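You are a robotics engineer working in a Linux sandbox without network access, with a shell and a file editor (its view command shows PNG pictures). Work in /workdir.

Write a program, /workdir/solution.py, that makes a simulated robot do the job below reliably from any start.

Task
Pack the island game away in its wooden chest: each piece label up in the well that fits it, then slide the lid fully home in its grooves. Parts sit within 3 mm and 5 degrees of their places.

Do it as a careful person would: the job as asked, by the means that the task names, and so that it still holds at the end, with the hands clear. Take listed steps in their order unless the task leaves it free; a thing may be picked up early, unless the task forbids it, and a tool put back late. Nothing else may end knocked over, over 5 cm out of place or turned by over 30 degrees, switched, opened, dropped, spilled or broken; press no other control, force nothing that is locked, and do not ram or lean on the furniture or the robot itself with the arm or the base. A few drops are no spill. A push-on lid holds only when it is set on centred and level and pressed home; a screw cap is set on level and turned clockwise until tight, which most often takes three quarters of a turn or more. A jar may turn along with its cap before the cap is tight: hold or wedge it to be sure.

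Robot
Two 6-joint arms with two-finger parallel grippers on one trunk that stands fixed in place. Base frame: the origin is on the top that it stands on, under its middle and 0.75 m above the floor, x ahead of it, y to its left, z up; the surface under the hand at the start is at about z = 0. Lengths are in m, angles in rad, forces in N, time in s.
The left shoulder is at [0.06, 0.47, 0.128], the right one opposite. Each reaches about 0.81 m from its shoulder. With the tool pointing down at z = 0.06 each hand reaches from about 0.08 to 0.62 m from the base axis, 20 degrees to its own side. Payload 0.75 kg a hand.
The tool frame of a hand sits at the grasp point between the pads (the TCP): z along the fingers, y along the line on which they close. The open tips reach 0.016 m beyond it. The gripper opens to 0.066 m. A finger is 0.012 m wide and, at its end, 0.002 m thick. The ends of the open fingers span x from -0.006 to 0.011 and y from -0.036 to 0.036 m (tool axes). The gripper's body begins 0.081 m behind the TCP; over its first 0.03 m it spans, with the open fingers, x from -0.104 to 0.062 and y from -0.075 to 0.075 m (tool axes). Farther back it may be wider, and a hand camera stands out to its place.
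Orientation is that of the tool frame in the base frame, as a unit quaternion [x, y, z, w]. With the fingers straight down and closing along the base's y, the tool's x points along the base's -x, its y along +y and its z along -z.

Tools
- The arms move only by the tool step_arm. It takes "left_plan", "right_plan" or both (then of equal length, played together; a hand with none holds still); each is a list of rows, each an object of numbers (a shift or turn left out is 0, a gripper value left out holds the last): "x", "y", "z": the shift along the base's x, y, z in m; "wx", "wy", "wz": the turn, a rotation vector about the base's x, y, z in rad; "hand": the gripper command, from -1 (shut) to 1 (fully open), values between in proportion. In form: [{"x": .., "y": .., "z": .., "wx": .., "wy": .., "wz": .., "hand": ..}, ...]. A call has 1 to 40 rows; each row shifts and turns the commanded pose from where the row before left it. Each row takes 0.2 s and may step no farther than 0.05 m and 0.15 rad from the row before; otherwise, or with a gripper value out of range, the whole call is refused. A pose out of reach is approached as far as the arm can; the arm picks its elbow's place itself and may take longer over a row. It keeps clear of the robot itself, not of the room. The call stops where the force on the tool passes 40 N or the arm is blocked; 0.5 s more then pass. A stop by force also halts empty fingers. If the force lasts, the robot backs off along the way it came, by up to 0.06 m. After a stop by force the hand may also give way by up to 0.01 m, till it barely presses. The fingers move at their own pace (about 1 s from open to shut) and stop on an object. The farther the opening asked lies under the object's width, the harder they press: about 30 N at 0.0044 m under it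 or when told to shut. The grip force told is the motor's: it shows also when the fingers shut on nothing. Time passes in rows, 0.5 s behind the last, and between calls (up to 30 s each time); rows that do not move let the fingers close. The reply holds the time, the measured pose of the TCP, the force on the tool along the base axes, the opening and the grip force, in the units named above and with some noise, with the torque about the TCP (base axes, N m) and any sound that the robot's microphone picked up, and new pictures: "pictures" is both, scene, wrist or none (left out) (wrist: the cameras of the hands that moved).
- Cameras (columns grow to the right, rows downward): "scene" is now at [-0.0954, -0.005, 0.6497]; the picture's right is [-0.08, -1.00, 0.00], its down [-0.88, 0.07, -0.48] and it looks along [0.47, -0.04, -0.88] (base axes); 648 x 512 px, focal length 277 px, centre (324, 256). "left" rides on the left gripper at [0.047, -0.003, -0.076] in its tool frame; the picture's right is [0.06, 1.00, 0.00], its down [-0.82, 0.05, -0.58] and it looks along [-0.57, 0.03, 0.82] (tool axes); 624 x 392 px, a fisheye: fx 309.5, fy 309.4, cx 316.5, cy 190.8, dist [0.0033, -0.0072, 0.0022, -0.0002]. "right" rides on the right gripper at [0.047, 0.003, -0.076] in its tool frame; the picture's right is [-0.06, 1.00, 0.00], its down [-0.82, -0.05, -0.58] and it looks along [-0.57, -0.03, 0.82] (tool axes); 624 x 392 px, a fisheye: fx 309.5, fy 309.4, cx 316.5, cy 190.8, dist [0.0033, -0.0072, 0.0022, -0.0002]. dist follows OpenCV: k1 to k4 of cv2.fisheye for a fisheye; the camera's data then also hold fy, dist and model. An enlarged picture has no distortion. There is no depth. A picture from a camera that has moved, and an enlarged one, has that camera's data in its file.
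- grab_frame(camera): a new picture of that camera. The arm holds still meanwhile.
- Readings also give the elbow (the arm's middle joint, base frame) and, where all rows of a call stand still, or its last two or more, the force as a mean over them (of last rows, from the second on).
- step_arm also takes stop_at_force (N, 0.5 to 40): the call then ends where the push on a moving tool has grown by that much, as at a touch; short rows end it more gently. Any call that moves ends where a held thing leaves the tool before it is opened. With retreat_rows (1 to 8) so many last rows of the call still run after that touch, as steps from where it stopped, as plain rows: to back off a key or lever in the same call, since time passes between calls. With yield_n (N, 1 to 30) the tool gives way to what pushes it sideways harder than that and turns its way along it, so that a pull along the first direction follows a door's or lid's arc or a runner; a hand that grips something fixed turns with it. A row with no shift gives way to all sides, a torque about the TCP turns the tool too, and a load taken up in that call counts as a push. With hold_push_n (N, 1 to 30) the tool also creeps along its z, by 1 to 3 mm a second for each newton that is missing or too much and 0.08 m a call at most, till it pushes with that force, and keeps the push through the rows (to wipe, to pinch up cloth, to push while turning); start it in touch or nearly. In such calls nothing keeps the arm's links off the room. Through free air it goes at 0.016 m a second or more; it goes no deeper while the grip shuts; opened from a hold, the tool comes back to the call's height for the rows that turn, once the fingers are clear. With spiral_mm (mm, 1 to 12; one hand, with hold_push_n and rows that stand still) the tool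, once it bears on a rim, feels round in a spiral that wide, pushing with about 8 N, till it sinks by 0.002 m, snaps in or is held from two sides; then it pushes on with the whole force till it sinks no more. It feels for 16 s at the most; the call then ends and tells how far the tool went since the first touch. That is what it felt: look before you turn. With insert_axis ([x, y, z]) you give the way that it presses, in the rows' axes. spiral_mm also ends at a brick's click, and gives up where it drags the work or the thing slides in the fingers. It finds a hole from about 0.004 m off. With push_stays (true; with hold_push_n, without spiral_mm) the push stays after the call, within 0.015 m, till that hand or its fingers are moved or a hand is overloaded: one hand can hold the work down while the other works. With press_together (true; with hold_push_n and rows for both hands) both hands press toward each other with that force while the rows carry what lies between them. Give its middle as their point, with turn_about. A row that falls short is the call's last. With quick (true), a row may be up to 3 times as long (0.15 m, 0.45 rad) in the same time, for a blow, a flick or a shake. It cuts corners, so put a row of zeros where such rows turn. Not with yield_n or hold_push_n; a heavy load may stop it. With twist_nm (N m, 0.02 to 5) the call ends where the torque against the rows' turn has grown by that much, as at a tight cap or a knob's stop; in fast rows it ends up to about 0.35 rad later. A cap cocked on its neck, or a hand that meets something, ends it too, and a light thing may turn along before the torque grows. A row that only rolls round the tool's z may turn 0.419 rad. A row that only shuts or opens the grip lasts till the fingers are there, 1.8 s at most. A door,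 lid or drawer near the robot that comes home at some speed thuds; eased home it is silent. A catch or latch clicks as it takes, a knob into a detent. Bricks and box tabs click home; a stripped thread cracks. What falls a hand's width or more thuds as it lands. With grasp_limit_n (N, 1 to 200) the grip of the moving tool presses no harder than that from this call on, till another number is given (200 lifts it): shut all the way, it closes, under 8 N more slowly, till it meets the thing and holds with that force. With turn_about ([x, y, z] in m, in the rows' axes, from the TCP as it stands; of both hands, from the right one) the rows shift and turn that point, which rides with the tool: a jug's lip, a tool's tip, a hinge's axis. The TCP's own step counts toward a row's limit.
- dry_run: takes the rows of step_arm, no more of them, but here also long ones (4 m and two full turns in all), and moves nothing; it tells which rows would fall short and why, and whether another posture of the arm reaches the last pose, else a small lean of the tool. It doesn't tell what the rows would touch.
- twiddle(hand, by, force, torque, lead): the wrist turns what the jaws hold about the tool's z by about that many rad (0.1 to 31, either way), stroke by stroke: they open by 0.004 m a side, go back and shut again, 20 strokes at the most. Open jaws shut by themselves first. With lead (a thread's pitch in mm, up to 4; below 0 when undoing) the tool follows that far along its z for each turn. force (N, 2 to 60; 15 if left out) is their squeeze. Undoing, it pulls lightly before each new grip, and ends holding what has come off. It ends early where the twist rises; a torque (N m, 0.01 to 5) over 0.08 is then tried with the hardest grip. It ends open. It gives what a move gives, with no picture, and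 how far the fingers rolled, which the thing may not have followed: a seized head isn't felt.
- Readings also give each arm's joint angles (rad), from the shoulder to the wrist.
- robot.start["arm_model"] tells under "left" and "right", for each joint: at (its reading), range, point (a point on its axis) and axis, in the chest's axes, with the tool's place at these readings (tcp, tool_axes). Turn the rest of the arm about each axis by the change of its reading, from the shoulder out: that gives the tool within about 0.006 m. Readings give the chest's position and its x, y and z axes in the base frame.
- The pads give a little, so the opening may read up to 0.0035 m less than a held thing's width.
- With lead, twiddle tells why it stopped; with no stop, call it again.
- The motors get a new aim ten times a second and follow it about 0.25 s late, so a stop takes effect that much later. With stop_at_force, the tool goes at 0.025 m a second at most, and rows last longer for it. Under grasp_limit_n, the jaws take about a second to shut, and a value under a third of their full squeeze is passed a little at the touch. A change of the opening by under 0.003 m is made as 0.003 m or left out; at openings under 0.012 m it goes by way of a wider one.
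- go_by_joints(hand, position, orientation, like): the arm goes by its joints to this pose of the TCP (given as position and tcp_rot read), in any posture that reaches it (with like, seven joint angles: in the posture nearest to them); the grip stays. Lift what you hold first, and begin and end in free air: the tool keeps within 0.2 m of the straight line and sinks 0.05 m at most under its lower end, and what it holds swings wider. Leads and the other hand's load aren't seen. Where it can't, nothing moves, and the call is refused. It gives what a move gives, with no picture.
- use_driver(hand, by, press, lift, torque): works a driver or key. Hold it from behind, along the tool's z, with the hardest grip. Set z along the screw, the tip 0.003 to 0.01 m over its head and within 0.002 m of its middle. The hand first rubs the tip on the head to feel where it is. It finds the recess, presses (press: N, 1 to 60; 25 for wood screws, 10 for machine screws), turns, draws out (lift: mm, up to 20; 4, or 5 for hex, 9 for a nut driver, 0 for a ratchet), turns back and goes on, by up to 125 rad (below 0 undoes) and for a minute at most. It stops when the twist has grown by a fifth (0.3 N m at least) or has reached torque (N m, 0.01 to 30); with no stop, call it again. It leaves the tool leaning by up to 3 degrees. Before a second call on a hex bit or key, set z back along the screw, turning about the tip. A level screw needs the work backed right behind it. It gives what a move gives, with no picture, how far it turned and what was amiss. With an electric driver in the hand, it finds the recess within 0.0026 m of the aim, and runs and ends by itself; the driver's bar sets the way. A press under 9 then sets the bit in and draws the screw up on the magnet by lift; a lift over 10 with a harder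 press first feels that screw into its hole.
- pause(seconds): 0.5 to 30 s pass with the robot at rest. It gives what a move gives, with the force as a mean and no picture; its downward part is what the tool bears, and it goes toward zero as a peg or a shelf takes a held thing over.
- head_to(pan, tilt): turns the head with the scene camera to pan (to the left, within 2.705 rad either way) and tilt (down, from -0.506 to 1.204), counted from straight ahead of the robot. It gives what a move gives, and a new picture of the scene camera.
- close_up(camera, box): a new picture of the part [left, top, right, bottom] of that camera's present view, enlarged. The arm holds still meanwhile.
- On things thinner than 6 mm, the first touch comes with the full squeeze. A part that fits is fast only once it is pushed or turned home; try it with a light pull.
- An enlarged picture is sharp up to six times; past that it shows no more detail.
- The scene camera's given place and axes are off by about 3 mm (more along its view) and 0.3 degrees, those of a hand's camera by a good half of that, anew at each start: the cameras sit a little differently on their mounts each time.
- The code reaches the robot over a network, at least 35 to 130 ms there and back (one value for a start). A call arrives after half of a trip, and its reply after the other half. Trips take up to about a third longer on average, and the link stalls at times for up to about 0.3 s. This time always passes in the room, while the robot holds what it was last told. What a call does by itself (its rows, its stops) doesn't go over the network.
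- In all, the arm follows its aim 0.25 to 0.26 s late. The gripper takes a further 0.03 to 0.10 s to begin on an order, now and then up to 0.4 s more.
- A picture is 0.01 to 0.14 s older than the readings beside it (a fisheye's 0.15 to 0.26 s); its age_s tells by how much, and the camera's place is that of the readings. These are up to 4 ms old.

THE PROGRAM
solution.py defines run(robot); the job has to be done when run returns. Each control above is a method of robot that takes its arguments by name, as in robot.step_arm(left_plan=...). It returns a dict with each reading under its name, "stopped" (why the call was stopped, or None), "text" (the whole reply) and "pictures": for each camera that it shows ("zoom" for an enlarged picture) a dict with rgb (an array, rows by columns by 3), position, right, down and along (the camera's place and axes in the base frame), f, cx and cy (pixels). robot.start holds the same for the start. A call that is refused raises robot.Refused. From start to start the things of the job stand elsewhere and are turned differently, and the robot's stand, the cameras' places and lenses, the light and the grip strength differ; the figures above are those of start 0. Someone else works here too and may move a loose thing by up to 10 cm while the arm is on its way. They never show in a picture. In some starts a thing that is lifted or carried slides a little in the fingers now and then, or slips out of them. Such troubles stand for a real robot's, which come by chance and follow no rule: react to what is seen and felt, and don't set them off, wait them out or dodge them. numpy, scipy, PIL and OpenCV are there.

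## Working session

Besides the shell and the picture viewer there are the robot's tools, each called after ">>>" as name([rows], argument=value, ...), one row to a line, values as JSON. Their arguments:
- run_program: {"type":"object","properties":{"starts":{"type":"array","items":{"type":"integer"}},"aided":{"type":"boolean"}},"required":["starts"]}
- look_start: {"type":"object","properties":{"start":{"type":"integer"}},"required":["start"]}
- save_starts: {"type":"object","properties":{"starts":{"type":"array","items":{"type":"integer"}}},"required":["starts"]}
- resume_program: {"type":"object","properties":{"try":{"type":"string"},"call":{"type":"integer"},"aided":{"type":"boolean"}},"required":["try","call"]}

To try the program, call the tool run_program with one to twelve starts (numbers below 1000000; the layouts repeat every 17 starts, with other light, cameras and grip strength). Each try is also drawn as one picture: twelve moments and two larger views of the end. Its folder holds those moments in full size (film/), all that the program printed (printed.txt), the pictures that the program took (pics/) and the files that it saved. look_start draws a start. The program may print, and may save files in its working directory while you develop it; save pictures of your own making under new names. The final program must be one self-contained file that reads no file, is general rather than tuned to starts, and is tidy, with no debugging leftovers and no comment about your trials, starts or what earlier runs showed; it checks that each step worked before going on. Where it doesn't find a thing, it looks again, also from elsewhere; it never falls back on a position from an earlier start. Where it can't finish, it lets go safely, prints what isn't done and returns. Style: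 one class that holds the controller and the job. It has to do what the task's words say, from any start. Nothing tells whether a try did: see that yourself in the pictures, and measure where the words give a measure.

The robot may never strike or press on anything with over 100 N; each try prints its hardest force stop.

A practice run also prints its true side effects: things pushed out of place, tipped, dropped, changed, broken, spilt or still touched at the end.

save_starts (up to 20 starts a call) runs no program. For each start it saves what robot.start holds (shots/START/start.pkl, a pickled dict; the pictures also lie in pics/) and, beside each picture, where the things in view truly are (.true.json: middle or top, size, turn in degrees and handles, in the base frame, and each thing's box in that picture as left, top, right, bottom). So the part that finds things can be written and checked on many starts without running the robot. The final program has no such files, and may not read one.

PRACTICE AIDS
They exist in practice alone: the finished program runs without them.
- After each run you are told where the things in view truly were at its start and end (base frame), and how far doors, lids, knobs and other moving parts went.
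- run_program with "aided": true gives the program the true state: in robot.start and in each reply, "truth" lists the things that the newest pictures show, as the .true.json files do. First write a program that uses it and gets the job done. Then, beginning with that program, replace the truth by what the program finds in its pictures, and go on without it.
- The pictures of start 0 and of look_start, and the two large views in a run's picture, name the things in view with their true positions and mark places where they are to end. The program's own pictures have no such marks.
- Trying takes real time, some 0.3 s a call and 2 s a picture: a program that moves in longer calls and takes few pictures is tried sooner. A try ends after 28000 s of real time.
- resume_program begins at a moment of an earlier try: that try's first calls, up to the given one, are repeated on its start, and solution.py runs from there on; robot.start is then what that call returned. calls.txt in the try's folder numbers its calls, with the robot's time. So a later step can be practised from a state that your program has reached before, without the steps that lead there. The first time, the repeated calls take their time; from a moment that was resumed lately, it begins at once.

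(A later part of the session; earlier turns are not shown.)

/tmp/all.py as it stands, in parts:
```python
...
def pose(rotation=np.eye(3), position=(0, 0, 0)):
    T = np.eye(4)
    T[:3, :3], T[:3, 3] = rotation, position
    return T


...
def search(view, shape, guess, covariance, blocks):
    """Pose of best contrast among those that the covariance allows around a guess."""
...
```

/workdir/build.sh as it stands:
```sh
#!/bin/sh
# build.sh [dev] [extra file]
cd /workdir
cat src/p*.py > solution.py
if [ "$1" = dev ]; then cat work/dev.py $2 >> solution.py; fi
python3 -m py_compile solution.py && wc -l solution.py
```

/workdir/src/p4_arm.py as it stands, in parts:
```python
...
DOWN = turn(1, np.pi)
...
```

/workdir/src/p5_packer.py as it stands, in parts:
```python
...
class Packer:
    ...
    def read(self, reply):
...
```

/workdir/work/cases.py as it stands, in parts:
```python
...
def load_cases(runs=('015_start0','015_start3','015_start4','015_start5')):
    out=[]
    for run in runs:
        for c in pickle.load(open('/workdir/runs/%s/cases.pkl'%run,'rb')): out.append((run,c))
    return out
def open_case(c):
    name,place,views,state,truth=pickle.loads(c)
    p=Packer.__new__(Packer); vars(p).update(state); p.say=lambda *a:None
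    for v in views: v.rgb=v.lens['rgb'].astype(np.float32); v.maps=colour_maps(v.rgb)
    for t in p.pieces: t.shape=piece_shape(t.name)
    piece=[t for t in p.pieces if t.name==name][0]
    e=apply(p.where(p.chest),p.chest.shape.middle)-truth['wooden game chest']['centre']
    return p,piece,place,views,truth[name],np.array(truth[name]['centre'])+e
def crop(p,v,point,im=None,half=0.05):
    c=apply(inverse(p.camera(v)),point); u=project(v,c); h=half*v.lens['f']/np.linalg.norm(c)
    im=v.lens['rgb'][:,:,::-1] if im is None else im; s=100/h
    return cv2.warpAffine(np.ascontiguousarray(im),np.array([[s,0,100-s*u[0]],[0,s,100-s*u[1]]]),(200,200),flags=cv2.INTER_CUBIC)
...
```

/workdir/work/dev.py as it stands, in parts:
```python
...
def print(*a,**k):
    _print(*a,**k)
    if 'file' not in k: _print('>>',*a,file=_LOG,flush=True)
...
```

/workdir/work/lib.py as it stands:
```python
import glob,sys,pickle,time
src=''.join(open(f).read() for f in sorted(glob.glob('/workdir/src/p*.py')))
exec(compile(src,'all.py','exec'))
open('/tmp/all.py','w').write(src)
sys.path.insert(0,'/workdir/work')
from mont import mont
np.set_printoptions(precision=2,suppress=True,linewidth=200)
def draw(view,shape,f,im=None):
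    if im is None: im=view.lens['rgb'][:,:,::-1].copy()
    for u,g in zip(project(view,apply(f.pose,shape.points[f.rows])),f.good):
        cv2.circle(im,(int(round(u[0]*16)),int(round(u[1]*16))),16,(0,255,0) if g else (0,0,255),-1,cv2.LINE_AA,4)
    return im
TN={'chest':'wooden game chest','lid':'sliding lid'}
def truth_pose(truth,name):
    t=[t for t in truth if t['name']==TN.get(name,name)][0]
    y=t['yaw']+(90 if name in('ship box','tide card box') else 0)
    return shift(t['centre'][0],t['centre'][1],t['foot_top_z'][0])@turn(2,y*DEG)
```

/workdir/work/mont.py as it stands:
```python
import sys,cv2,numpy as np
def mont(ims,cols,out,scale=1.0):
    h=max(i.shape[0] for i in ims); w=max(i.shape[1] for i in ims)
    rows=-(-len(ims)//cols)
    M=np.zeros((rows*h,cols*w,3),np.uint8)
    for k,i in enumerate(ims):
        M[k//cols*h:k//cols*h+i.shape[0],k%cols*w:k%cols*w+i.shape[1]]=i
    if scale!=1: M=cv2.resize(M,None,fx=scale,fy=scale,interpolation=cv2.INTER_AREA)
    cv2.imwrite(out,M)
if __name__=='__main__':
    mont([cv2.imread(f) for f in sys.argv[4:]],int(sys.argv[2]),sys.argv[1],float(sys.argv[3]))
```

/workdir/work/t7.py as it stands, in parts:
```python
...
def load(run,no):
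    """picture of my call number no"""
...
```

>>> run_program(starts=[102,103,104,106,107,109,110,112,113], aided=true)

```text
start 102: the program ran to its end; ended at 15 s after 9 calls; force stops 0; side effects: none; picture: runs/017_start102/film.png
truly, at the start (base frame, m): wooden game chest middle [0.325, -0.044, 0.032], turned -91.0 degrees; map tile box middle [0.572, 0.059, 0.02], turned -177.0 degrees; dice cup middle [0.159, 0.189, 0.022], turned 34.0 degrees; sand timer middle [0.007, -0.151, 0.022], turned -1.0 degrees; ship box middle [0.343, 0.315, 0.023], turned 171.0 degrees; tide card box middle [0.552, 0.335, 0.022], turned -167.0 degrees; pawn box middle [0.254, 0.191, 0.022], turned -111.0 degrees; coin tin middle [0.252, -0.354, 0.021], turned 16.0 degrees; sliding lid middle [0.413, -0.347, 0.017], turned -70.0 degrees; parts tray middle [0.34, 0.245, 0.006], turned -90.0 degrees; parts tray middle [0.368, -0.363, 0.006], turned -70.0 degrees
truly, at the end (base frame, m): wooden game chest middle [0.325, -0.044, 0.032], turned -91.0 degrees; map tile box middle [0.572, 0.059, 0.02], turned -177.0 degrees; dice cup middle [0.159, 0.189, 0.022], turned 34.0 degrees; sand timer middle [0.007, -0.151, 0.022], turned -1.0 degrees; ship box middle [0.343, 0.315, 0.023], turned 171.0 degrees; tide card box middle [0.552, 0.335, 0.022], turned -167.0 degrees; pawn box middle [0.254, 0.191, 0.022], turned -111.0 degrees; coin tin middle [0.252, -0.354, 0.021], turned 16.0 degrees; sliding lid middle [0.413, -0.347, 0.017], turned -70.0 degrees; orange walking shorts middle [0.397, -0.712, 0.028], its own corners (two of the hem, then the upper outer ends) [[0.434, -0.735, 0.001], [0.426, -0.641, 0.001], [0.44, -0.628, 0.044],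 [0.463, -0.754, 0.011]], the middle of its top edge [0.406, -0.629, 0.051], 22% lying open; folded shorts middle [0.122, -0.751, 0.024], turned -89.0 degrees; folded shorts middle [0.104, -0.766, 0.008], turned -91.0 degrees; parts tray middle [0.368, -0.363, 0.006], turned -70.0 degrees; parts tray middle [0.34, 0.245, 0.006], turned -90.0 degrees
9 map  l c2.5+2.0 STAGE; dice l c0.5+0.6 STAGE; lid 0.1

start 103: the program ran to its end; ended at 15 s after 9 calls; force stops 0; side effects: none; picture: runs/017_start103/film.png
truly, at the start (base frame, m): wooden game chest middle [0.305, -0.04, 0.032], turned -90.0 degrees; map tile box middle [0.329, 0.165, 0.025], turned 137.0 degrees; dice cup middle [0.12, 0.215, 0.022], turned 171.0 degrees; sand timer middle [0.296, -0.279, 0.027], turned 3.0 degrees; ship box middle [0.574, 0.335, 0.018], turned 139.0 degrees; tide card box middle [0.415, 0.206, 0.027], turned 144.0 degrees; pawn box middle [0.529, 0.101, 0.017], turned 22.0 degrees; coin tin middle [0.18, -0.106, 0.016], turned 76.0 degrees; sliding lid middle [0.422, -0.307, 0.017], turned -91.0 degrees; parts tray middle [0.34, 0.245, 0.006], turned -90.0 degrees; parts tray middle [0.374, -0.306, 0.006], turned -91.0 degrees
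truly, at the end (base frame, m): wooden game chest middle [0.305, -0.04, 0.032], turned -90.0 degrees; map tile box middle [0.329, 0.165, 0.025], turned 137.0 degrees; dice cup middle [0.12, 0.215, 0.022], turned 171.0 degrees; sand timer middle [0.296, -0.279, 0.027], turned 3.0 degrees; ship box middle [0.574, 0.335, 0.018], turned 139.0 degrees; tide card box middle [0.415, 0.206, 0.027], turned 144.0 degrees; pawn box middle [0.529, 0.101, 0.017], turned 22.0 degrees; coin tin middle [0.18, -0.106, 0.016], turned 76.0 degrees; sliding lid middle [0.422, -0.307, 0.017], turned -91.0 degrees; orange walking shorts middle [0.397, -0.712, 0.028], its own corners (two of the hem, then the upper outer ends) [[0.434, -0.735, 0.001], [0.426, -0.641, 0.001], [0.44, -0.628, 0.044], [0.463, -0.754, 0.011]], the middle of its top edge [0.406, -0.629, 0.051], 22% lying open; folded shorts middle [0.122, -0.751, 0.024], turned -89.0 degrees; folded shorts middle [0.104, -0.766, 0.008], turned -91.0 degrees; parts tray middle [0.374, -0.306, 0.006], turned -91.0 degrees; parts tray middle [0.34, 0.245, 0.006], turned -90.0 degrees
9 dice l c0.5+0.6 STAGE; lid 0.1

start 104: the program ran to its end; ended at 15 s after 9 calls; force stops 0; side effects: none; picture: runs/017_start104/film.png
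truly, at the start (base frame, m): wooden game chest middle [0.323, -0.03, 0.032], turned -93.0 degrees; map tile box middle [0.313, 0.325, 0.025], turned 38.0 degrees; dice cup middle [0.559, 0.291, 0.022], turned -162.0 degrees; sand timer middle [0.258, -0.439, 0.027], turned 84.0 degrees; ship box middle [0.577, 0.027, 0.018], turned -19.0 degrees; tide card box middle [0.238, 0.436, 0.022], turned 122.0 degrees; pawn box middle [0.128, 0.32, 0.017], turned -87.0 degrees; coin tin middle [0.283, -0.241, 0.021], turned -41.0 degrees; sliding lid middle [0.404, -0.344, 0.017], turned -87.0 degrees; parts tray middle [0.34, 0.245, 0.006], turned -90.0 degrees; parts tray middle [0.356, -0.347, 0.006], turned -87.0 degrees
truly, at the end (base frame, m): wooden game chest middle [0.323, -0.03, 0.032], turned -93.0 degrees; map tile box middle [0.313, 0.325, 0.025], turned 38.0 degrees; dice cup middle [0.559, 0.291, 0.022], turned -162.0 degrees; sand timer middle [0.258, -0.439, 0.027], turned 84.0 degrees; ship box middle [0.577, 0.027, 0.018], turned -19.0 degrees; tide card box middle [0.238, 0.436, 0.022], turned 122.0 degrees; pawn box middle [0.128, 0.32, 0.017], turned -87.0 degrees; coin tin middle [0.283, -0.241, 0.021], turned -41.0 degrees; sliding lid middle [0.404, -0.344, 0.017], turned -87.0 degrees; orange walking shorts middle [0.397, -0.712, 0.028], its own corners (two of the hem, then the upper outer ends) [[0.434, -0.735, 0.001], [0.426, -0.641, 0.001], [0.44, -0.628, 0.044], [0.463, -0.754, 0.011]], the middle of its top edge [0.406, -0.629, 0.051], 22% lying open; folded shorts middle [0.122, -0.751, 0.024], turned -89.0 degrees; folded shorts middle [0.104, -0.765, 0.008], turned -91.0 degrees; parts tray middle [0.356, -0.347, 0.006], turned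 -87.0 degrees; parts tray middle [0.34, 0.245, 0.006], turned -90.0 degrees
9 ship l c2.7+2.4 STAGE; dice l c0.6+0.6 STAGE; lid 0.1

start 106: the program ran to its end; ended at 15 s after 9 calls; force stops 0; side effects: none; picture: runs/017_start106/film.png
truly, at the start (base frame, m): wooden game chest middle [0.309, -0.036, 0.032], turned -94.0 degrees; map tile box middle [0.465, 0.014, 0.02], turned 107.0 degrees; dice cup middle [0.533, 0.331, 0.022], turned 2.0 degrees; sand timer middle [0.229, -0.317, 0.027], turned 91.0 degrees; ship box middle [0.354, 0.175, 0.023], turned -30.0 degrees; tide card box middle [0.224, 0.414, 0.022], turned -103.0 degrees; pawn box middle [0.42, 0.285, 0.022], turned -123.0 degrees; coin tin middle [0.266, -0.432, 0.021], turned 49.0 degrees; sliding lid middle [0.392, -0.347, 0.017], turned -92.0 degrees; parts tray middle [0.34, 0.245, 0.006], turned -90.0 degrees; parts tray middle [0.344, -0.345, 0.006], turned -92.0 degrees
truly, at the end (base frame, m): wooden game chest middle [0.309, -0.036, 0.032], turned -94.0 degrees; map tile box middle [0.465, 0.014, 0.02], turned 107.0 degrees; dice cup middle [0.533, 0.331, 0.022], turned 2.0 degrees; sand timer middle [0.229, -0.317, 0.027], turned 91.0 degrees; ship box middle [0.354, 0.175, 0.023], turned -30.0 degrees; tide card box middle [0.224, 0.414, 0.022], turned -103.0 degrees; pawn box middle [0.42, 0.285, 0.022], turned -123.0 degrees; coin tin middle [0.266, -0.432, 0.021], turned 49.0 degrees; sliding lid middle [0.392, -0.347, 0.017], turned -92.0 degrees; orange walking shorts middle [0.397, -0.712, 0.028], its own corners (two of the hem, then the upper outer ends) [[0.434, -0.735, 0.001], [0.426, -0.641, 0.001], [0.44, -0.628, 0.044], [0.463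, -0.754, 0.011]], the middle of its top edge [0.406, -0.629, 0.051], 22% lying open; folded shorts middle [0.122, -0.751, 0.024], turned -89.0 degrees; folded shorts middle [0.104, -0.765, 0.008], turned -91.0 degrees; parts tray middle [0.344, -0.345, 0.006], turned -92.0 degrees; parts tray middle [0.34, 0.245, 0.006], turned -90.0 degrees
9 coin [ 2. -6. -3.]; dice l c0.5+0.6 STAGE; lid 0.1

start 107: the program ran to its end; ended at 15 s after 9 calls; force stops 0; side effects: none; picture: runs/017_start107/film.png
truly, at the start (base frame, m): wooden game chest middle [0.285, -0.025, 0.032], turned -88.0 degrees; map tile box middle [0.434, 0.255, 0.025], turned -9.0 degrees; dice cup middle [0.541, -0.017, 0.022], turned -127.0 degrees; sand timer middle [0.044, -0.123, 0.022], turned -82.0 degrees; ship box middle [0.2, 0.285, 0.018], turned -23.0 degrees; tide card box middle [0.384, 0.201, 0.027], turned 110.0 degrees; pawn box middle [0.369, 0.342, 0.022], turned 9.0 degrees; coin tin middle [0.297, -0.417, 0.021], turned -23.0 degrees; sliding lid middle [0.418, -0.348, 0.017], turned -83.0 degrees; parts tray middle [0.372, 0.281, 0.006], turned -104.0 degrees; parts tray middle [0.37, -0.354, 0.006], turned -83.0 degrees
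truly, at the end (base frame, m): wooden game chest middle [0.285, -0.025, 0.032], turned -88.0 degrees; map tile box middle [0.434, 0.255, 0.025], turned -9.0 degrees; dice cup middle [0.541, -0.017, 0.022], turned -127.0 degrees; sand timer middle [0.044, -0.123, 0.022], turned -82.0 degrees; ship box middle [0.2, 0.285, 0.018], turned -23.0 degrees; tide card box middle [0.384, 0.201, 0.027], turned 110.0 degrees; pawn box middle [0.369, 0.342, 0.022], turned 9.0 degrees; coin tin middle [0.297, -0.417, 0.021], turned -23.0 degrees; sliding lid middle [0.418, -0.348, 0.017], turned -83.0 degrees; orange walking shorts middle [0.397, -0.712, 0.028], its own corners (two of the hem, then the upper outer ends) [[0.434, -0.735, 0.001], [0.426, -0.641, 0.001], [0.44, -0.628, 0.044], [0.463, -0.754, 0.011]], the middle of its top edge [0.406, -0.629, 0.051], 22% lying open; folded shorts middle [0.122, -0.751, 0.024], turned -89.0 degrees; folded shorts middle [0.104, -0.766, 0.008], turned -91.0 degrees; parts tray middle [0.37, -0.354, 0.006], turned -83.0 degrees; parts tray middle [0.372, 0.281, 0.006], turned -104.0 degrees
9 dice r c1.7+0.6 STAGE; lid 0.1

start 109: the program ran to its end; ended at 16 s after 9 calls; force stops 0; side effects: none; picture: runs/017_start109/film.png
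truly, at the start (base frame, m): wooden game chest middle [0.304, -0.044, 0.032], turned -97.0 degrees; map tile box middle [0.382, 0.343, 0.025], turned -146.0 degrees; dice cup middle [0.305, 0.202, 0.027], turned 89.0 degrees; sand timer middle [0.276, -0.348, 0.027], turned 3.0 degrees; ship box middle [0.608, 0.201, 0.018], turned 50.0 degrees; tide card box middle [0.442, 0.042, 0.022], turned 168.0 degrees; pawn box middle [0.164, 0.278, 0.017], turned 88.0 degrees; coin tin middle [0.296, -0.463, 0.021], turned 98.0 degrees; sliding lid middle [0.393, -0.335, 0.017], turned -82.0 degrees; parts tray middle [0.376, 0.275, 0.006], turned -85.0 degrees; parts tray middle [0.345, -0.342, 0.006], turned -82.0 degrees
truly, at the end (base frame, m): wooden game chest middle [0.304, -0.044, 0.032], turned -97.0 degrees; map tile box middle [0.382, 0.343, 0.025], turned -146.0 degrees; dice cup middle [0.305, 0.202, 0.027], turned 89.0 degrees; sand timer middle [0.276, -0.348, 0.027], turned 3.0 degrees; ship box middle [0.608, 0.201, 0.018], turned 50.0 degrees; tide card box middle [0.442, 0.042, 0.022], turned 168.0 degrees; pawn box middle [0.164, 0.278, 0.017], turned 88.0 degrees; coin tin middle [0.296, -0.463, 0.021], turned 98.0 degrees; sliding lid middle [0.393, -0.335, 0.017], turned -82.0 degrees; orange walking shorts middle [0.397, -0.712, 0.028], its own corners (two of the hem, then the upper outer ends) [[0.434, -0.735, 0.001], [0.426, -0.641, 0.001], [0.44, -0.628, 0.044], [0.463, -0.754, 0.011]], the middle of its top edge [0.406, -0.629, 0.051], 22% lying open; folded shorts middle [0.122, -0.751, 0.024], turned -89.0 degrees; folded shorts middle [0.104, -0.766, 0.008], turned -91.0 degrees; parts tray middle [0.345, -0.342, 0.006], turned -82.0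 degrees; parts tray middle [0.376, 0.275, 0.006], turned -85.0 degrees
9 coin [ 1. -6. -3.]; ship l c1.0+2.3 STAGE; dice l c0.5+0.5 STAGE; lid 0.1

start 110: the program ran to its end; ended at 15 s after 9 calls; force stops 0; side effects: none; picture: runs/017_start110/film.png
truly, at the start (base frame, m): wooden game chest middle [0.314, -0.038, 0.032], turned -83.0 degrees; map tile box middle [0.32, 0.324, 0.025], turned -124.0 degrees; dice cup middle [0.562, 0.195, 0.022], turned 33.0 degrees; sand timer middle [0.289, -0.333, 0.027], turned -141.0 degrees; ship box middle [0.344, 0.204, 0.023], turned -152.0 degrees; tide card box middle [0.307, 0.422, 0.022], turned -92.0 degrees; pawn box middle [0.228, 0.241, 0.022], turned 83.0 degrees; coin tin middle [0.24, -0.405, 0.021], turned 47.0 degrees; sliding lid middle [0.425, -0.377, 0.017], turned -107.0 degrees; parts tray middle [0.34, 0.245, 0.006], turned -90.0 degrees; parts tray middle [0.379, -0.363, 0.006], turned -107.0 degrees
truly, at the end (base frame, m): wooden game chest middle [0.314, -0.038, 0.032], turned -83.0 degrees; map tile box middle [0.32, 0.324, 0.025], turned -124.0 degrees; dice cup middle [0.562, 0.195, 0.022], turned 33.0 degrees; sand timer middle [0.289, -0.333, 0.027], turned -141.0 degrees; ship box middle [0.344, 0.204, 0.023], turned -152.0 degrees; tide card box middle [0.307, 0.422, 0.022], turned -92.0 degrees; pawn box middle [0.228, 0.241, 0.022], turned 83.0 degrees; coin tin middle [0.24, -0.405, 0.021], turned 47.0 degrees; sliding lid middle [0.425, -0.377, 0.017], turned -107.0 degrees; orange walking shorts middle [0.397, -0.712, 0.028], its own corners (two of the hem, then the upper outer ends) [[0.434, -0.735, 0.001], [0.426, -0.641, 0.001], [0.44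, -0.628, 0.044], [0.463, -0.754, 0.011]], the middle of its top edge [0.406, -0.629, 0.051], 22% lying open; folded shorts middle [0.122, -0.751, 0.024], turned -89.0 degrees; folded shorts middle [0.104, -0.766, 0.008], turned -91.0 degrees; parts tray middle [0.379, -0.363, 0.006], turned -107.0 degrees; parts tray middle [0.34, 0.245, 0.006], turned -90.0 degrees
9 map  [ 8.  3. -3.]; dice l c0.9+0.6 STAGE; lid 0.1

start 112: the program ran to its end; ended at 12 s after 9 calls; force stops 0; side effects: none; picture: runs/017_start112/film.png
truly, at the start (base frame, m): wooden game chest middle [0.305, -0.04, 0.032], turned -90.0 degrees; map tile box middle [0.568, 0.238, 0.02], turned 135.0 degrees; dice cup middle [0.606, 0.012, 0.022], turned 109.0 degrees; sand timer middle [0.18, -0.094, 0.022], turned 6.0 degrees; ship box middle [0.429, 0.17, 0.023], turned 158.0 degrees; tide card box middle [0.276, 0.165, 0.027], turned 20.0 degrees; pawn box middle [0.499, 0.035, 0.017], turned 3.0 degrees; coin tin middle [0.254, -0.363, 0.021], turned 80.0 degrees; sliding lid middle [0.393, -0.351, 0.017], turned -100.0 degrees; parts tray middle [0.346, -0.343, 0.006], turned -100.0 degrees
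truly, at the end (base frame, m): wooden game chest middle [0.305, -0.04, 0.032], turned -90.0 degrees; map tile box middle [0.568, 0.238, 0.02], turned 135.0 degrees; dice cup middle [0.606, 0.012, 0.022], turned 109.0 degrees; sand timer middle [0.18, -0.094, 0.022], turned 6.0 degrees; ship box middle [0.429, 0.17, 0.023], turned 158.0 degrees; tide card box middle [0.276, 0.165, 0.027], turned 20.0 degrees; pawn box middle [0.499, 0.035, 0.017], turned 3.0 degrees; coin tin middle [0.254, -0.363, 0.021], turned 80.0 degrees; sliding lid middle [0.393, -0.351, 0.017], turned -100.0 degrees; orange walking shorts middle [0.397, -0.712, 0.028], its own corners (two of the hem, then the upper outer ends) [[0.434, -0.735, 0.001], [0.426, -0.641, 0.001], [0.44, -0.628, 0.044], [0.463, -0.754, 0.011]], the middle of its top edge [0.406, -0.629, 0.051], 22% lying open; folded shorts middle [0.122, -0.751, 0.024], turned -89.0 degrees; folded shorts middle [0.104, -0.766, 0.008], turned -91.0 degrees; parts tray middle [0.346, -0.343, 0.006], turned -100.0 degrees; parts tray middle [0.378, 0.244, 0.006], turned -84.0 degrees
9 coin [ 4. -5. -4.]; pawn l c1.5+0.5 STAGE; dice l c3.2+0.6 STAGE; lid 0.1

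start 113: the program ran to its end; ended at 15 s after 9 calls; force stops 0; side effects: none; picture: runs/017_start113/film.png
truly, at the start (base frame, m): wooden game chest middle [0.307, -0.045, 0.032], turned -85.0 degrees; map tile box middle [0.544, 0.363, 0.02], turned 89.0 degrees; dice cup middle [0.563, 0.272, 0.022], turned 143.0 degrees; sand timer middle [0.257, -0.52, 0.022], turned 13.0 degrees; ship box middle [0.561, 0.101, 0.018], turned 69.0 degrees; tide card box middle [0.139, 0.215, 0.022], turned -73.0 degrees; pawn box middle [0.44, 0.263, 0.022], turned -3.0 degrees; coin tin middle [0.12, -0.089, 0.016], turned 44.0 degrees; sliding lid middle [0.388, -0.325, 0.017], turned -90.0 degrees; parts tray middle [0.34, 0.245, 0.006], turned -90.0 degrees; parts tray middle [0.34, -0.325, 0.006], turned -90.0 degrees
truly, at the end (base frame, m): wooden game chest middle [0.307, -0.045, 0.032], turned -85.0 degrees; map tile box middle [0.544, 0.363, 0.02], turned 89.0 degrees; dice cup middle [0.563, 0.272, 0.022], turned 143.0 degrees; sand timer middle [0.257, -0.52, 0.022], turned 13.0 degrees; ship box middle [0.561, 0.101, 0.018], turned 69.0 degrees; tide card box middle [0.139, 0.215, 0.022], turned -73.0 degrees; pawn box middle [0.44, 0.263, 0.022], turned -3.0 degrees; coin tin middle [0.12, -0.089, 0.016], turned 44.0 degrees; sliding lid middle [0.388, -0.325, 0.017], turned -90.0 degrees; orange walking shorts middle [0.397, -0.712, 0.028], its own corners (two of the hem, then the upper outer ends) [[0.434, -0.735, 0.001], [0.426, -0.641, 0.001], [0.44, -0.628, 0.044], [0.463, -0.754, 0.011]], the middle of its top edge [0.406, -0.629, 0.051], 22% lying open; folded shorts middle [0.122, -0.751, 0.024], turned -89.0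 degrees; folded shorts middle [0.104, -0.766, 0.008], turned -91.0 degrees; parts tray middle [0.34, -0.325, 0.006], turned -90.0 degrees; parts tray middle [0.34, 0.245, 0.006], turned -90.0 degrees
9 ship l c1.1+2.3 STAGE; dice l c0.6+0.6 STAGE; lid 0.1
```

```bash
cd /workdir && ./build.sh dev && cat > work/judge.py <<'E'
"""judge.py RUNPREFIX: trouble lines and the last true poses seen"""
import sys,glob,re
for d in sorted(glob.glob('/workdir/runs/%s_start*'%sys.argv[1])):
    print('==',d.split('/')[-1]); last=''
    for l in open(d+'/dev.txt'):
        if re.search('PICK|INSERT|PUT DOWN|SET DOWN|REVIEW',l): last=l.strip()[:40]
        if l.startswith('>>') or 'IDENTIFY' in l: print('  [%s]'%last,l.strip()[:150])
E
```

```text
1584 solution.py
```

>>> run_program(starts=[1,2,4,5,128,126], aided=true)

```text
start 1: the program ran to its end; ended at 446 s after 212 calls; force stops 0; side effects: none; picture: runs/018_start1/film.png
truly, at the start (base frame, m): wooden game chest middle [0.305, -0.04, 0.032], turned -90.0 degrees; map tile box middle [0.329, 0.165, 0.025], turned 137.0 degrees; dice cup middle [0.12, 0.215, 0.022], turned 171.0 degrees; sand timer middle [0.296, -0.279, 0.027], turned 3.0 degrees; ship box middle [0.574, 0.335, 0.018], turned 139.0 degrees; tide card box middle [0.415, 0.206, 0.027], turned 144.0 degrees; pawn box middle [0.529, 0.101, 0.017], turned 22.0 degrees; coin tin middle [0.18, -0.106, 0.016], turned 76.0 degrees; sliding lid middle [0.422, -0.307, 0.017], turned -91.0 degrees; parts tray middle [0.34, 0.245, 0.006], turned -90.0 degrees; parts tray middle [0.374, -0.306, 0.006], turned -91.0 degrees
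truly, at the end (base frame, m): wooden game chest middle [0.31, -0.035, 0.032], turned -90.0 degrees; map tile box middle [0.346, 0.015, 0.026], turned 90.0 degrees; dice cup middle [0.346, -0.106, 0.028], turned 136.0 degrees; sand timer middle [0.349, -0.055, 0.028], turned 20.0 degrees; ship box middle [0.278, 0.036, 0.024], turned -90.0 degrees; tide card box middle [0.278, -0.008, 0.028], turned -90.0 degrees; pawn box middle [0.275, -0.055, 0.023], turned 90.0 degrees; coin tin middle [0.276, -0.109, 0.022], turned 153.0 degrees; sliding lid middle [0.31, -0.037, 0.065], turned -90.0 degrees; orange walking shorts middle [0.397, -0.712, 0.028], its own corners (two of the hem, then the upper outer ends) [[0.434, -0.735, 0.001], [0.426, -0.641, 0.001], [0.44, -0.628, 0.044], [0.463, -0.754, 0.011]], the middle of its top edge [0.406, -0.629, 0.051], 22% lying open; folded shorts middle [0.122, -0.751, 0.024], turned -89.0 degrees; folded shorts middle [0.104, -0.766, 0.008], turned -91.0 degrees; parts tray middle [0.374, -0.306, 0.006], turned -91.0 degrees; parts tray middle [0.34, 0.245, 0.006], turned -90.0 degrees
The game is packed and the lid is home.
calls 212 real 662 s seated 7

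start 2: the program ran to its end; ended at 451 s after 216 calls; force stops 0; side effects: none; picture: runs/018_start2/film.png
truly, at the start (base frame, m): wooden game chest middle [0.323, -0.03, 0.032], turned -93.0 degrees; map tile box middle [0.313, 0.325, 0.025], turned 38.0 degrees; dice cup middle [0.559, 0.29, 0.022], turned -162.0 degrees; sand timer middle [0.258, -0.439, 0.027], turned 84.0 degrees; ship box middle [0.577, 0.027, 0.018], turned -19.0 degrees; tide card box middle [0.238, 0.436, 0.022], turned 122.0 degrees; pawn box middle [0.128, 0.32, 0.017], turned -87.0 degrees; coin tin middle [0.283, -0.241, 0.021], turned -41.0 degrees; sliding lid middle [0.404, -0.344, 0.017], turned -87.0 degrees; parts tray middle [0.34, 0.245, 0.006], turned -90.0 degrees; parts tray middle [0.356, -0.347, 0.006], turned -87.0 degrees
truly, at the end (base frame, m): wooden game chest middle [0.325, -0.028, 0.032], turned -93.0 degrees; map tile box middle [0.365, 0.021, 0.026], turned 87.0 degrees; dice cup middle [0.358, -0.099, 0.028], turned 105.0 degrees; sand timer middle [0.363, -0.05, 0.028], turned 128.0 degrees; ship box middle [0.296, 0.045, 0.024], turned -93.0 degrees; tide card box middle [0.297, 0.0, 0.028], turned 87.0 degrees; pawn box middle [0.289, -0.046, 0.023], turned -4.0 degrees; coin tin middle [0.287, -0.1, 0.022], turned 5.0 degrees; sliding lid middle [0.325, -0.029, 0.065], turned -93.0 degrees; orange walking shorts middle [0.397, -0.712, 0.028], its own corners (two of the hem, then the upper outer ends) [[0.434, -0.735, 0.001], [0.426, -0.641, 0.001], [0.44, -0.628, 0.044], [0.463, -0.754, 0.011]], the middle of its top edge [0.406, -0.629, 0.051], 22% lying open; folded shorts middle [0.122, -0.751, 0.024], turned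 -89.0 degrees; folded shorts middle [0.104, -0.766, 0.008], turned -91.0 degrees; parts tray middle [0.356, -0.347, 0.006], turned -87.0 degrees; parts tray middle [0.34, 0.245, 0.006], turned -90.0 degrees
The game is packed and the lid is home.
calls 216 real 656 s seated 7

start 4: the program ran to its end; ended at 619 s after 249 calls; force stops 0; side effects: none; picture: runs/018_start4/film.png
truly, at the start (base frame, m): wooden game chest middle [0.309, -0.036, 0.032], turned -94.0 degrees; map tile box middle [0.465, 0.014, 0.02], turned 107.0 degrees; dice cup middle [0.534, 0.331, 0.022], turned 2.0 degrees; sand timer middle [0.228, -0.317, 0.027], turned 91.0 degrees; ship box middle [0.354, 0.175, 0.023], turned -30.0 degrees; tide card box middle [0.224, 0.414, 0.022], turned -103.0 degrees; pawn box middle [0.42, 0.285, 0.022], turned -123.0 degrees; coin tin middle [0.266, -0.432, 0.021], turned 49.0 degrees; sliding lid middle [0.392, -0.347, 0.017], turned -92.0 degrees; parts tray middle [0.34, 0.245, 0.006], turned -90.0 degrees; parts tray middle [0.344, -0.345, 0.006], turned -92.0 degrees
truly, at the end (base frame, m): wooden game chest middle [0.311, -0.033, 0.032], turned -95.0 degrees; map tile box middle [0.352, 0.015, 0.026], turned 85.0 degrees; dice cup middle [0.34, -0.105, 0.028], turned 177.0 degrees; sand timer middle [0.347, -0.056, 0.028], turned 102.0 degrees; ship box middle [0.283, 0.041, 0.024], turned 85.0 degrees; tide card box middle [0.281, -0.004, 0.028], turned -95.0 degrees; pawn box middle [0.275, -0.05, 0.023], turned -95.0 degrees; coin tin middle [0.271, -0.103, 0.022], turned 114.0 degrees; sliding lid middle [0.31, -0.034, 0.065], turned -95.0 degrees; orange walking shorts middle [0.397, -0.712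, 0.028], its own corners (two of the hem, then the upper outer ends) [[0.434, -0.735, 0.001], [0.426, -0.641, 0.001], [0.44, -0.628, 0.044], [0.463, -0.754, 0.011]], the middle of its top edge [0.406, -0.629, 0.051], 22% lying open; folded shorts middle [0.122, -0.751, 0.024], turned -89.0 degrees; folded shorts middle [0.104, -0.766, 0.008], turned -91.0 degrees; parts tray middle [0.344, -0.345, 0.006], turned -92.0 degrees; parts tray middle [0.34, 0.245, 0.006], turned -90.0 degrees
#15 STOPPED stopped in row 5 (left hand): the held thing left the tool; the commanded pose is now the measured one
stopped in row 5 (left hand): the held thing left the tool; the commanded pose is now the measured one
the map tile box is not where it was
#95 STOPPED stopped in row 6 (left hand): the held thing left the tool; the commanded pose is now the measured one
stopped in row 6 (left hand): the held thing left the tool; the commanded pose is now the measured one
The game is packed and the lid is home.
calls 249 real 868 s seated 7

start 5: the program ran to its end; ended at 606 s after 260 calls; force stops 0; side effects: none; picture: runs/018_start5/film.png
truly, at the start (base frame, m): wooden game chest middle [0.285, -0.025, 0.032], turned -88.0 degrees; map tile box middle [0.434, 0.255, 0.025], turned -9.0 degrees; dice cup middle [0.541, -0.017, 0.022], turned -127.0 degrees; sand timer middle [0.044, -0.123, 0.022], turned -82.0 degrees; ship box middle [0.2, 0.285, 0.018], turned -23.0 degrees; tide card box middle [0.384, 0.201, 0.027], turned 110.0 degrees; pawn box middle [0.369, 0.342, 0.022], turned 9.0 degrees; coin tin middle [0.297, -0.417, 0.021], turned -23.0 degrees; sliding lid middle [0.418, -0.348, 0.017], turned -83.0 degrees; parts tray middle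 [0.372, 0.281, 0.006], turned -104.0 degrees; parts tray middle [0.37, -0.354, 0.006], turned -83.0 degrees
truly, at the end (base frame, m): wooden game chest middle [0.288, -0.024, 0.032], turned -88.0 degrees; map tile box middle [0.322, 0.028, 0.026], turned 92.0 degrees; dice cup middle [0.325, -0.092, 0.028], turned 144.0 degrees; sand timer middle [0.327, -0.042, 0.028], turned -96.0 degrees; ship box middle [0.251, 0.046, 0.024], turned 92.0 degrees; tide card box middle [0.255, 0.001, 0.028], turned -88.0 degrees; pawn box middle [0.253, -0.046, 0.023], turned 2.0 degrees; coin tin middle [0.256, -0.099, 0.022], turned 18.0 degrees; sliding lid middle [0.287, -0.025, 0.065], turned -88.0 degrees; orange walking shorts middle [0.397, -0.712, 0.028], its own corners (two of the hem, then the upper outer ends) [[0.434, -0.735, 0.001], [0.426, -0.641, 0.001], [0.44, -0.628, 0.044], [0.463, -0.754, 0.011]], the middle of its top edge [0.406, -0.629, 0.051], 22% lying open; folded shorts middle [0.122, -0.751, 0.024], turned -89.0 degrees; folded shorts middle [0.104, -0.766, 0.008], turned -91.0 degrees; parts tray middle [0.37, -0.354, 0.006], turned -83.0 degrees; parts tray middle [0.372, 0.281, 0.006], turned -104.0 degrees
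#75 STOPPED stopped in row 6 (left hand): the held thing left the tool; the commanded pose is now the measured one
stopped in row 6 (left hand): the held thing left the tool; the commanded pose is now the measured one
#143 STOPPED stopped in row 8 (left hand): the held thing left the tool; the commanded pose is now the measured one
stopped in row 8 (left hand): the held thing left the tool; the commanded pose is now the measured one
The game is packed and the lid is home.
calls 260 real 862 s seated 7

start 128: the program ran to its end; ended at 467 s after 225 calls; force stops 0; side effects: none; picture: runs/018_start128/film.png
truly, at the start (base frame, m): wooden game chest middle [0.355, 0.044, 0.032], turned 93.0 degrees; map tile box middle [0.169, -0.067, 0.02], turned -175.0 degrees; dice cup middle [0.131, 0.087, 0.022], turned 60.0 degrees; sand timer middle [0.506, 0.266, 0.022], turned 53.0 degrees; ship box middle [0.357, -0.208, 0.023], turned 119.0 degrees; tide card box middle [0.185, -0.221, 0.027], turned -121.0 degrees; pawn box middle [0.309, -0.331, 0.022], turned 120.0 degrees; coin tin middle [0.401, 0.43, 0.021], turned 21.0 degrees; sliding lid middle [0.256, 0.349, 0.017], turned 87.0 degrees; parts tray middle [0.288, -0.274, 0.006], turned 84.0 degrees; parts tray middle [0.304, 0.346, 0.006], turned 87.0 degrees
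truly, at the end (base frame, m): wooden game chest middle [0.359, 0.039, 0.032], turned 92.0 degrees; sliding lid middle [0.358, 0.04, 0.065], turned 92.0 degrees; orange walking shorts middle [0.253, 0.712, 0.028], its own corners (two of the hem, then the upper outer ends) [[0.215, 0.735, 0.001], [0.224, 0.641, 0.001], [0.21, 0.628, 0.044], [0.187, 0.754, 0.011]], the middle of its top edge [0.244, 0.629, 0.051], 22% lying open; folded shorts middle [0.527, 0.751, 0.024], turned 91.0 degrees; parts tray middle [0.304, 0.346, 0.006], turned 87.0 degrees; folded shorts middle [0.546, 0.766, 0.008], turned 89.0 degrees; parts tray middle [0.288, -0.274, 0.006], turned 84.0 degrees
The game is packed and the lid is home.
calls 225 real 694 s seated 7

start 126: the program ran to its end; ended at 536 s after 230 calls; force stops 0; side effects: none; picture: runs/018_start126/film.png
truly, at the start (base frame, m): wooden game chest middle [0.304, -0.044, 0.032], turned -97.0 degrees; map tile box middle [0.382, 0.343, 0.025], turned -146.0 degrees; dice cup middle [0.305, 0.202, 0.027], turned 89.0 degrees; sand timer middle [0.276, -0.348, 0.027], turned 3.0 degrees; ship box middle [0.608, 0.201, 0.018], turned 50.0 degrees; tide card box middle [0.442, 0.042, 0.022], turned 168.0 degrees; pawn box middle [0.164, 0.278, 0.017], turned 88.0 degrees; coin tin middle [0.296, -0.463, 0.021], turned 98.0 degrees; sliding lid middle [0.393, -0.335, 0.017], turned -82.0 degrees; parts tray middle [0.376, 0.275, 0.006], turned -85.0 degrees; parts tray middle [0.345, -0.342, 0.006], turned -82.0 degrees
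truly, at the end (base frame, m): wooden game chest middle [0.306, -0.04, 0.032], turned -97.0 degrees; map tile box middle [0.348, 0.006, 0.026], turned -97.0 degrees; dice cup middle [0.334, -0.114, 0.028], turned 7.0 degrees; sand timer middle [0.341, -0.064, 0.028], turned 26.0 degrees; ship box middle [0.283, 0.035, 0.024], turned -97.0 degrees; tide card box middle [0.277, -0.01, 0.028], turned -97.0 degrees; pawn box middle [0.269, -0.056, 0.023], turned 173.0 degrees; coin tin middle [0.263, -0.109, 0.022], turned -178.0 degrees; sliding lid middle [0.305, -0.041, 0.065], turned -97.0 degrees; orange walking shorts middle [0.397, -0.712, 0.028], its own corners (two of the hem, then the upper outer ends) [[0.434, -0.735, 0.001], [0.426, -0.641, 0.001], [0.44, -0.628, 0.044], [0.463, -0.754, 0.011]], the middle of its top edge [0.406, -0.629, 0.051], 22% lying open; folded shorts middle [0.122, -0.751, 0.024], turned -89.0 degrees; folded shorts middle [0.104, -0.766, 0.008], turned -91.0 degrees; parts tray middle [0.345, -0.342, 0.006], turned -82.0 degrees; parts tray middle [0.376, 0.275, 0.006], turned -85.0 degrees
the dice cup is not where it was
The game is packed and the lid is home.
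calls 230 real 772 s seated 7
```

```bash
cd /workdir && cat > work/judge.py <<'E'
"""judge.py RUNPREFIX: margins and trouble lines"""
import sys,glob,re
import numpy as np
for d in sorted(glob.glob('/workdir/runs/%s_start*'%sys.argv[1])):
    last=''; steps={}; fmax={}; thread=0; slideF=0; out=[]; weak=[]
    for l in open(d+'/dev.txt'):
        m=re.search('(PICK|INSERT|PUT DOWN|SET DOWN|REVIEW) ?(\w*)',l)
        if m: last=m.group(0); name=m.group(2)
        if 'misfit' in l:
            steps[name]=steps.get(name,0)+1; F=re.findall(r'-?\d+\.\d*',l.split('F')[-1]); fmax[name]=max(fmax.get(name,0),float(F[2]))
        if 'thread e' in l: thread+=1
        if 'slide e' in l: depth=l.split('e [')[1].split()[0]
        if 'FAIL' in l: weak.append(' '.join(l.split()[:1]+l.split()[3:10]))
        if (l.startswith('>>') and not re.search('STOPPED|calls|is packed',l)) or 'IDENTIFY' in l: out.append('   [%s] %s'%(last,re.sub('the commanded pose.*','',l.strip())[:130]))
    print('==',d.split('/')[-1],' '.join('%s %d/%.0fN'%(k,steps[k],fmax[k]) for k in steps),'thread',thread,'depth',locals().get('depth'))
    if out: print('\n'.join(out))
    if weak and len(sys.argv)>2: print('   weak:',weak[:8])
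E
python3 work/judge.py 018 w; cat > /tmp/x.py <<'E'
exec(open('/workdir/work/lib.py').read())
for d in sorted(glob.glob('/workdir/runs/01[0-8]_start*')):
    try: log=pickle.load(open(d+'/log.pkl','rb'))
    except Exception: continue
    g=None
    for n,name,kw,r in log:
        if 'grasp_limit_n' in kw: g=r
        if r.get('stopped') and 'left the tool' in r['stopped']:
            s='left' if 'left hand' in r['stopped'] else 'right'
            print(d[-11:],n,s,'gap %.0f'%(g[s+'_finger_gap']*1e3),'dt %.1f'%(r['t']-g['t']),'moved',(np.array(r[s+'_position'])-g[s+'_position'])*1e3,'F',g[s+'_gripper_force'])
E
python3 /tmp/x.py
```

```text
== 018_start1 ship 13/3N pawn 12/2N coin 10/2N map 13/8N dice 12/9N tide 13/2N sand 9/11N thread 15 depth -221.9
== 018_start126 ship 16/2N pawn 10/1N coin 10/2N map 12/7N dice 10/8N tide 16/1N sand 12/7N thread 18 depth -221.9
   [PICK dice] >> the dice cup is not where it was
   [PICK dice] #99 t240 IDENTIFY dice cup 4 True vs truth [-2.1  5.4  2.6] tilt 0 est tilt 1
   [PICK dice] #104 t276 IDENTIFY dice cup 4 True vs truth [-3.4  5.7  1.4] tilt 0 est tilt 1
   weak: ['#92 left dice cup FAIL sup 0.04 con']
== 018_start128 ship 13/8N pawn 10/2N coin 12/1N map 13/6N dice 22/12N tide 13/3N sand 13/7N thread 15 depth -221.9
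== 018_start2 ship 13/8N pawn 13/6N coin 10/2N map 10/1N dice 9/10N tide 10/3N sand 12/10N thread 15 depth -221.8
== 018_start4 ship 12/10N pawn 13/2N coin 10/2N map 13/5N dice 13/6N tide 10/2N sand 10/3N thread 15 depth -221.9
   [INSERT ship] >> stopped in row 5 (left hand): the held thing left the tool; 
   [INSERT ship] #22 t74 IDENTIFY ship box 4 True vs truth [2.  3.4 0.3] tilt 0 est tilt 0
   [PICK map] >> the map tile box is not where it was
   [PICK map] #87 t241 IDENTIFY map tile box 2 True vs truth [ 1.4  2.8 -0.7] tilt 0 est tilt 1
   [PICK map] #90 t261 IDENTIFY map tile box 2 True vs truth [2.1 2.6 0.2] tilt 0 est tilt 0
   [PUT DOWN map] >> stopped in row 6 (left hand): the held thing left the tool; 
   [PUT DOWN map] #101 t305 IDENTIFY map tile box 2 True vs truth [2.  2.6 0.2] tilt 0 est tilt 0
   weak: ['#82 left map tile box FAIL sup 0.06']
== 018_start5 ship 13/4N pawn 13/1N coin 10/2N map 18/13N dice 13/6N tide 13/7N sand 9/6N thread 15 depth -222.8
   [INSERT map] >> stopped in row 6 (left hand): the held thing left the tool; 
   [INSERT map] #82 t202 IDENTIFY map tile box 4 True vs truth [ 1.3 -4.8 -0.3] tilt 0 est tilt 1
   [INSERT tide] >> stopped in row 8 (left hand): the held thing left the tool; 
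   [INSERT tide] #150 t375 IDENTIFY tide card box 4 True vs truth [ 0.9 -4.9 -1.9] tilt 85 est tilt 84
/011_start1 223 left gap 37 dt 5.2 moved [ 28.3 200.  106.1] F 16.3
/012_start2 142 left gap 20 dt 1.8 moved [ 1.7 -1.8 73. ] F 9.6
/012_start4 57 right gap 33 dt 1.5 moved [ 2.4 -0.9 79.6] F 9.8
/012_start5 161 right gap 20 dt 11.5 moved [-1.3  4.  13.3] F 10.6
/015_start4 15 left gap 35 dt 3.1 moved [25.2 10.5 80.5] F 9.8
/015_start4 79 left gap 20 dt 2.2 moved [ 1.  -2.9 66.1] F 10.0
/015_start5 56 left gap 44 dt 2.8 moved [ 4.  -5.9 80.5] F 10.5
/018_start4 15 left gap 35 dt 1.5 moved [ 2.8 -2.8 77.4] F 9.5
/018_start4 95 left gap 44 dt 1.9 moved [ 2.1 -2.  73.7] F 9.3
/018_start5 75 left gap 44 dt 1.4 moved [ 3.  -0.3 75.8] F 9.9
/018_start5 143 left gap 20 dt 2.7 moved [ 1.5 -7.9 86.6] F 10.6/workdir/work/judge.py:7: SyntaxWarning: invalid escape sequence '\w'
  m=re.search('(PICK|INSERT|PUT DOWN|SET DOWN|REVIEW) ?(\w*)',l)
```

```bash
cd /workdir && sed -i "s/m=re.search('(PICK/m=re.search(r'(PICK/" work/judge.py && cat > /tmp/x.py <<'E'
exec(open('/workdir/work/cases.py').read())
C=load_cases(); ims=[]
for k in (16,23):
    p,piece,place,views,t,centre=open_case(C[k][1]); print(t)
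    ims+=[cv2.resize(crop(p,v,centre,half=0.035),None,fx=1.8,fy=1.8,interpolation=cv2.INTER_CUBIC) for v in views]
mont(ims,4,'/tmp/m.png')
E
python3 /tmp/x.py; grep -n "tide" runs/018_start5/dev.txt | grep -E "PICK|PUT|INSERT|IDENT" | cut -c1-160
```

```text
{'name': 'sand timer', 'centre': [0.265, -0.308, 0.017], 'size': [0.024, 0.024, 0.044], 'yaw': 111.0, 'tilt': 90, 'foot_top_z': [0.0, 0.034]}
{'name': 'sand timer', 'centre': [0.332, -0.058, 0.042], 'size': [0.024, 0.024, 0.044], 'yaw': -95.0, 'tilt': 0, 'foot_top_z': [0.02, 0.064]}
205:#138 t332 PICK tide card box left lean 0 w 21 cost 0.3 onward 0.1 q [-0.7  0.4  1.7  0.1  1.1 -1. ]
209:#142 t343 INSERT tide card box release 0 q [-1.2  0.6  1.3  0.1  1.3 -1.2]
220:#150 t375 IDENTIFY tide card box 4 True vs truth [ 0.9 -4.9 -1.9] tilt 85 est tilt 84
221:#150 t375 PICK tide card box left lean 36 w 44 cost 2.7 onward 18.0 q [-1.   0.4  1.9  0.9  0.9 -2. ]
225:#154 t399 PUT DOWN tide card box [124.7 228.1  31. ]
228:#159 t411 PICK tide card box left lean -40 w 21 cost 3.0 onward 0.4 q [-1.4  0.4  1.8  0.2  1.6  0.2]
232:#163 t422 PUT DOWN tide card box [ 100.  -278.8    0. ]
235:#170 t447 PICK tide card box right lean -0 w 21 cost 0.2 onward 0.1 q [ 1.4 -0.3  2.5 -0.   0.9 -0.2]
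240:#175 t462 INSERT tide card box release 0 q [ 1.2  0.6  1.2 -0.1  1.3  1.2]
```

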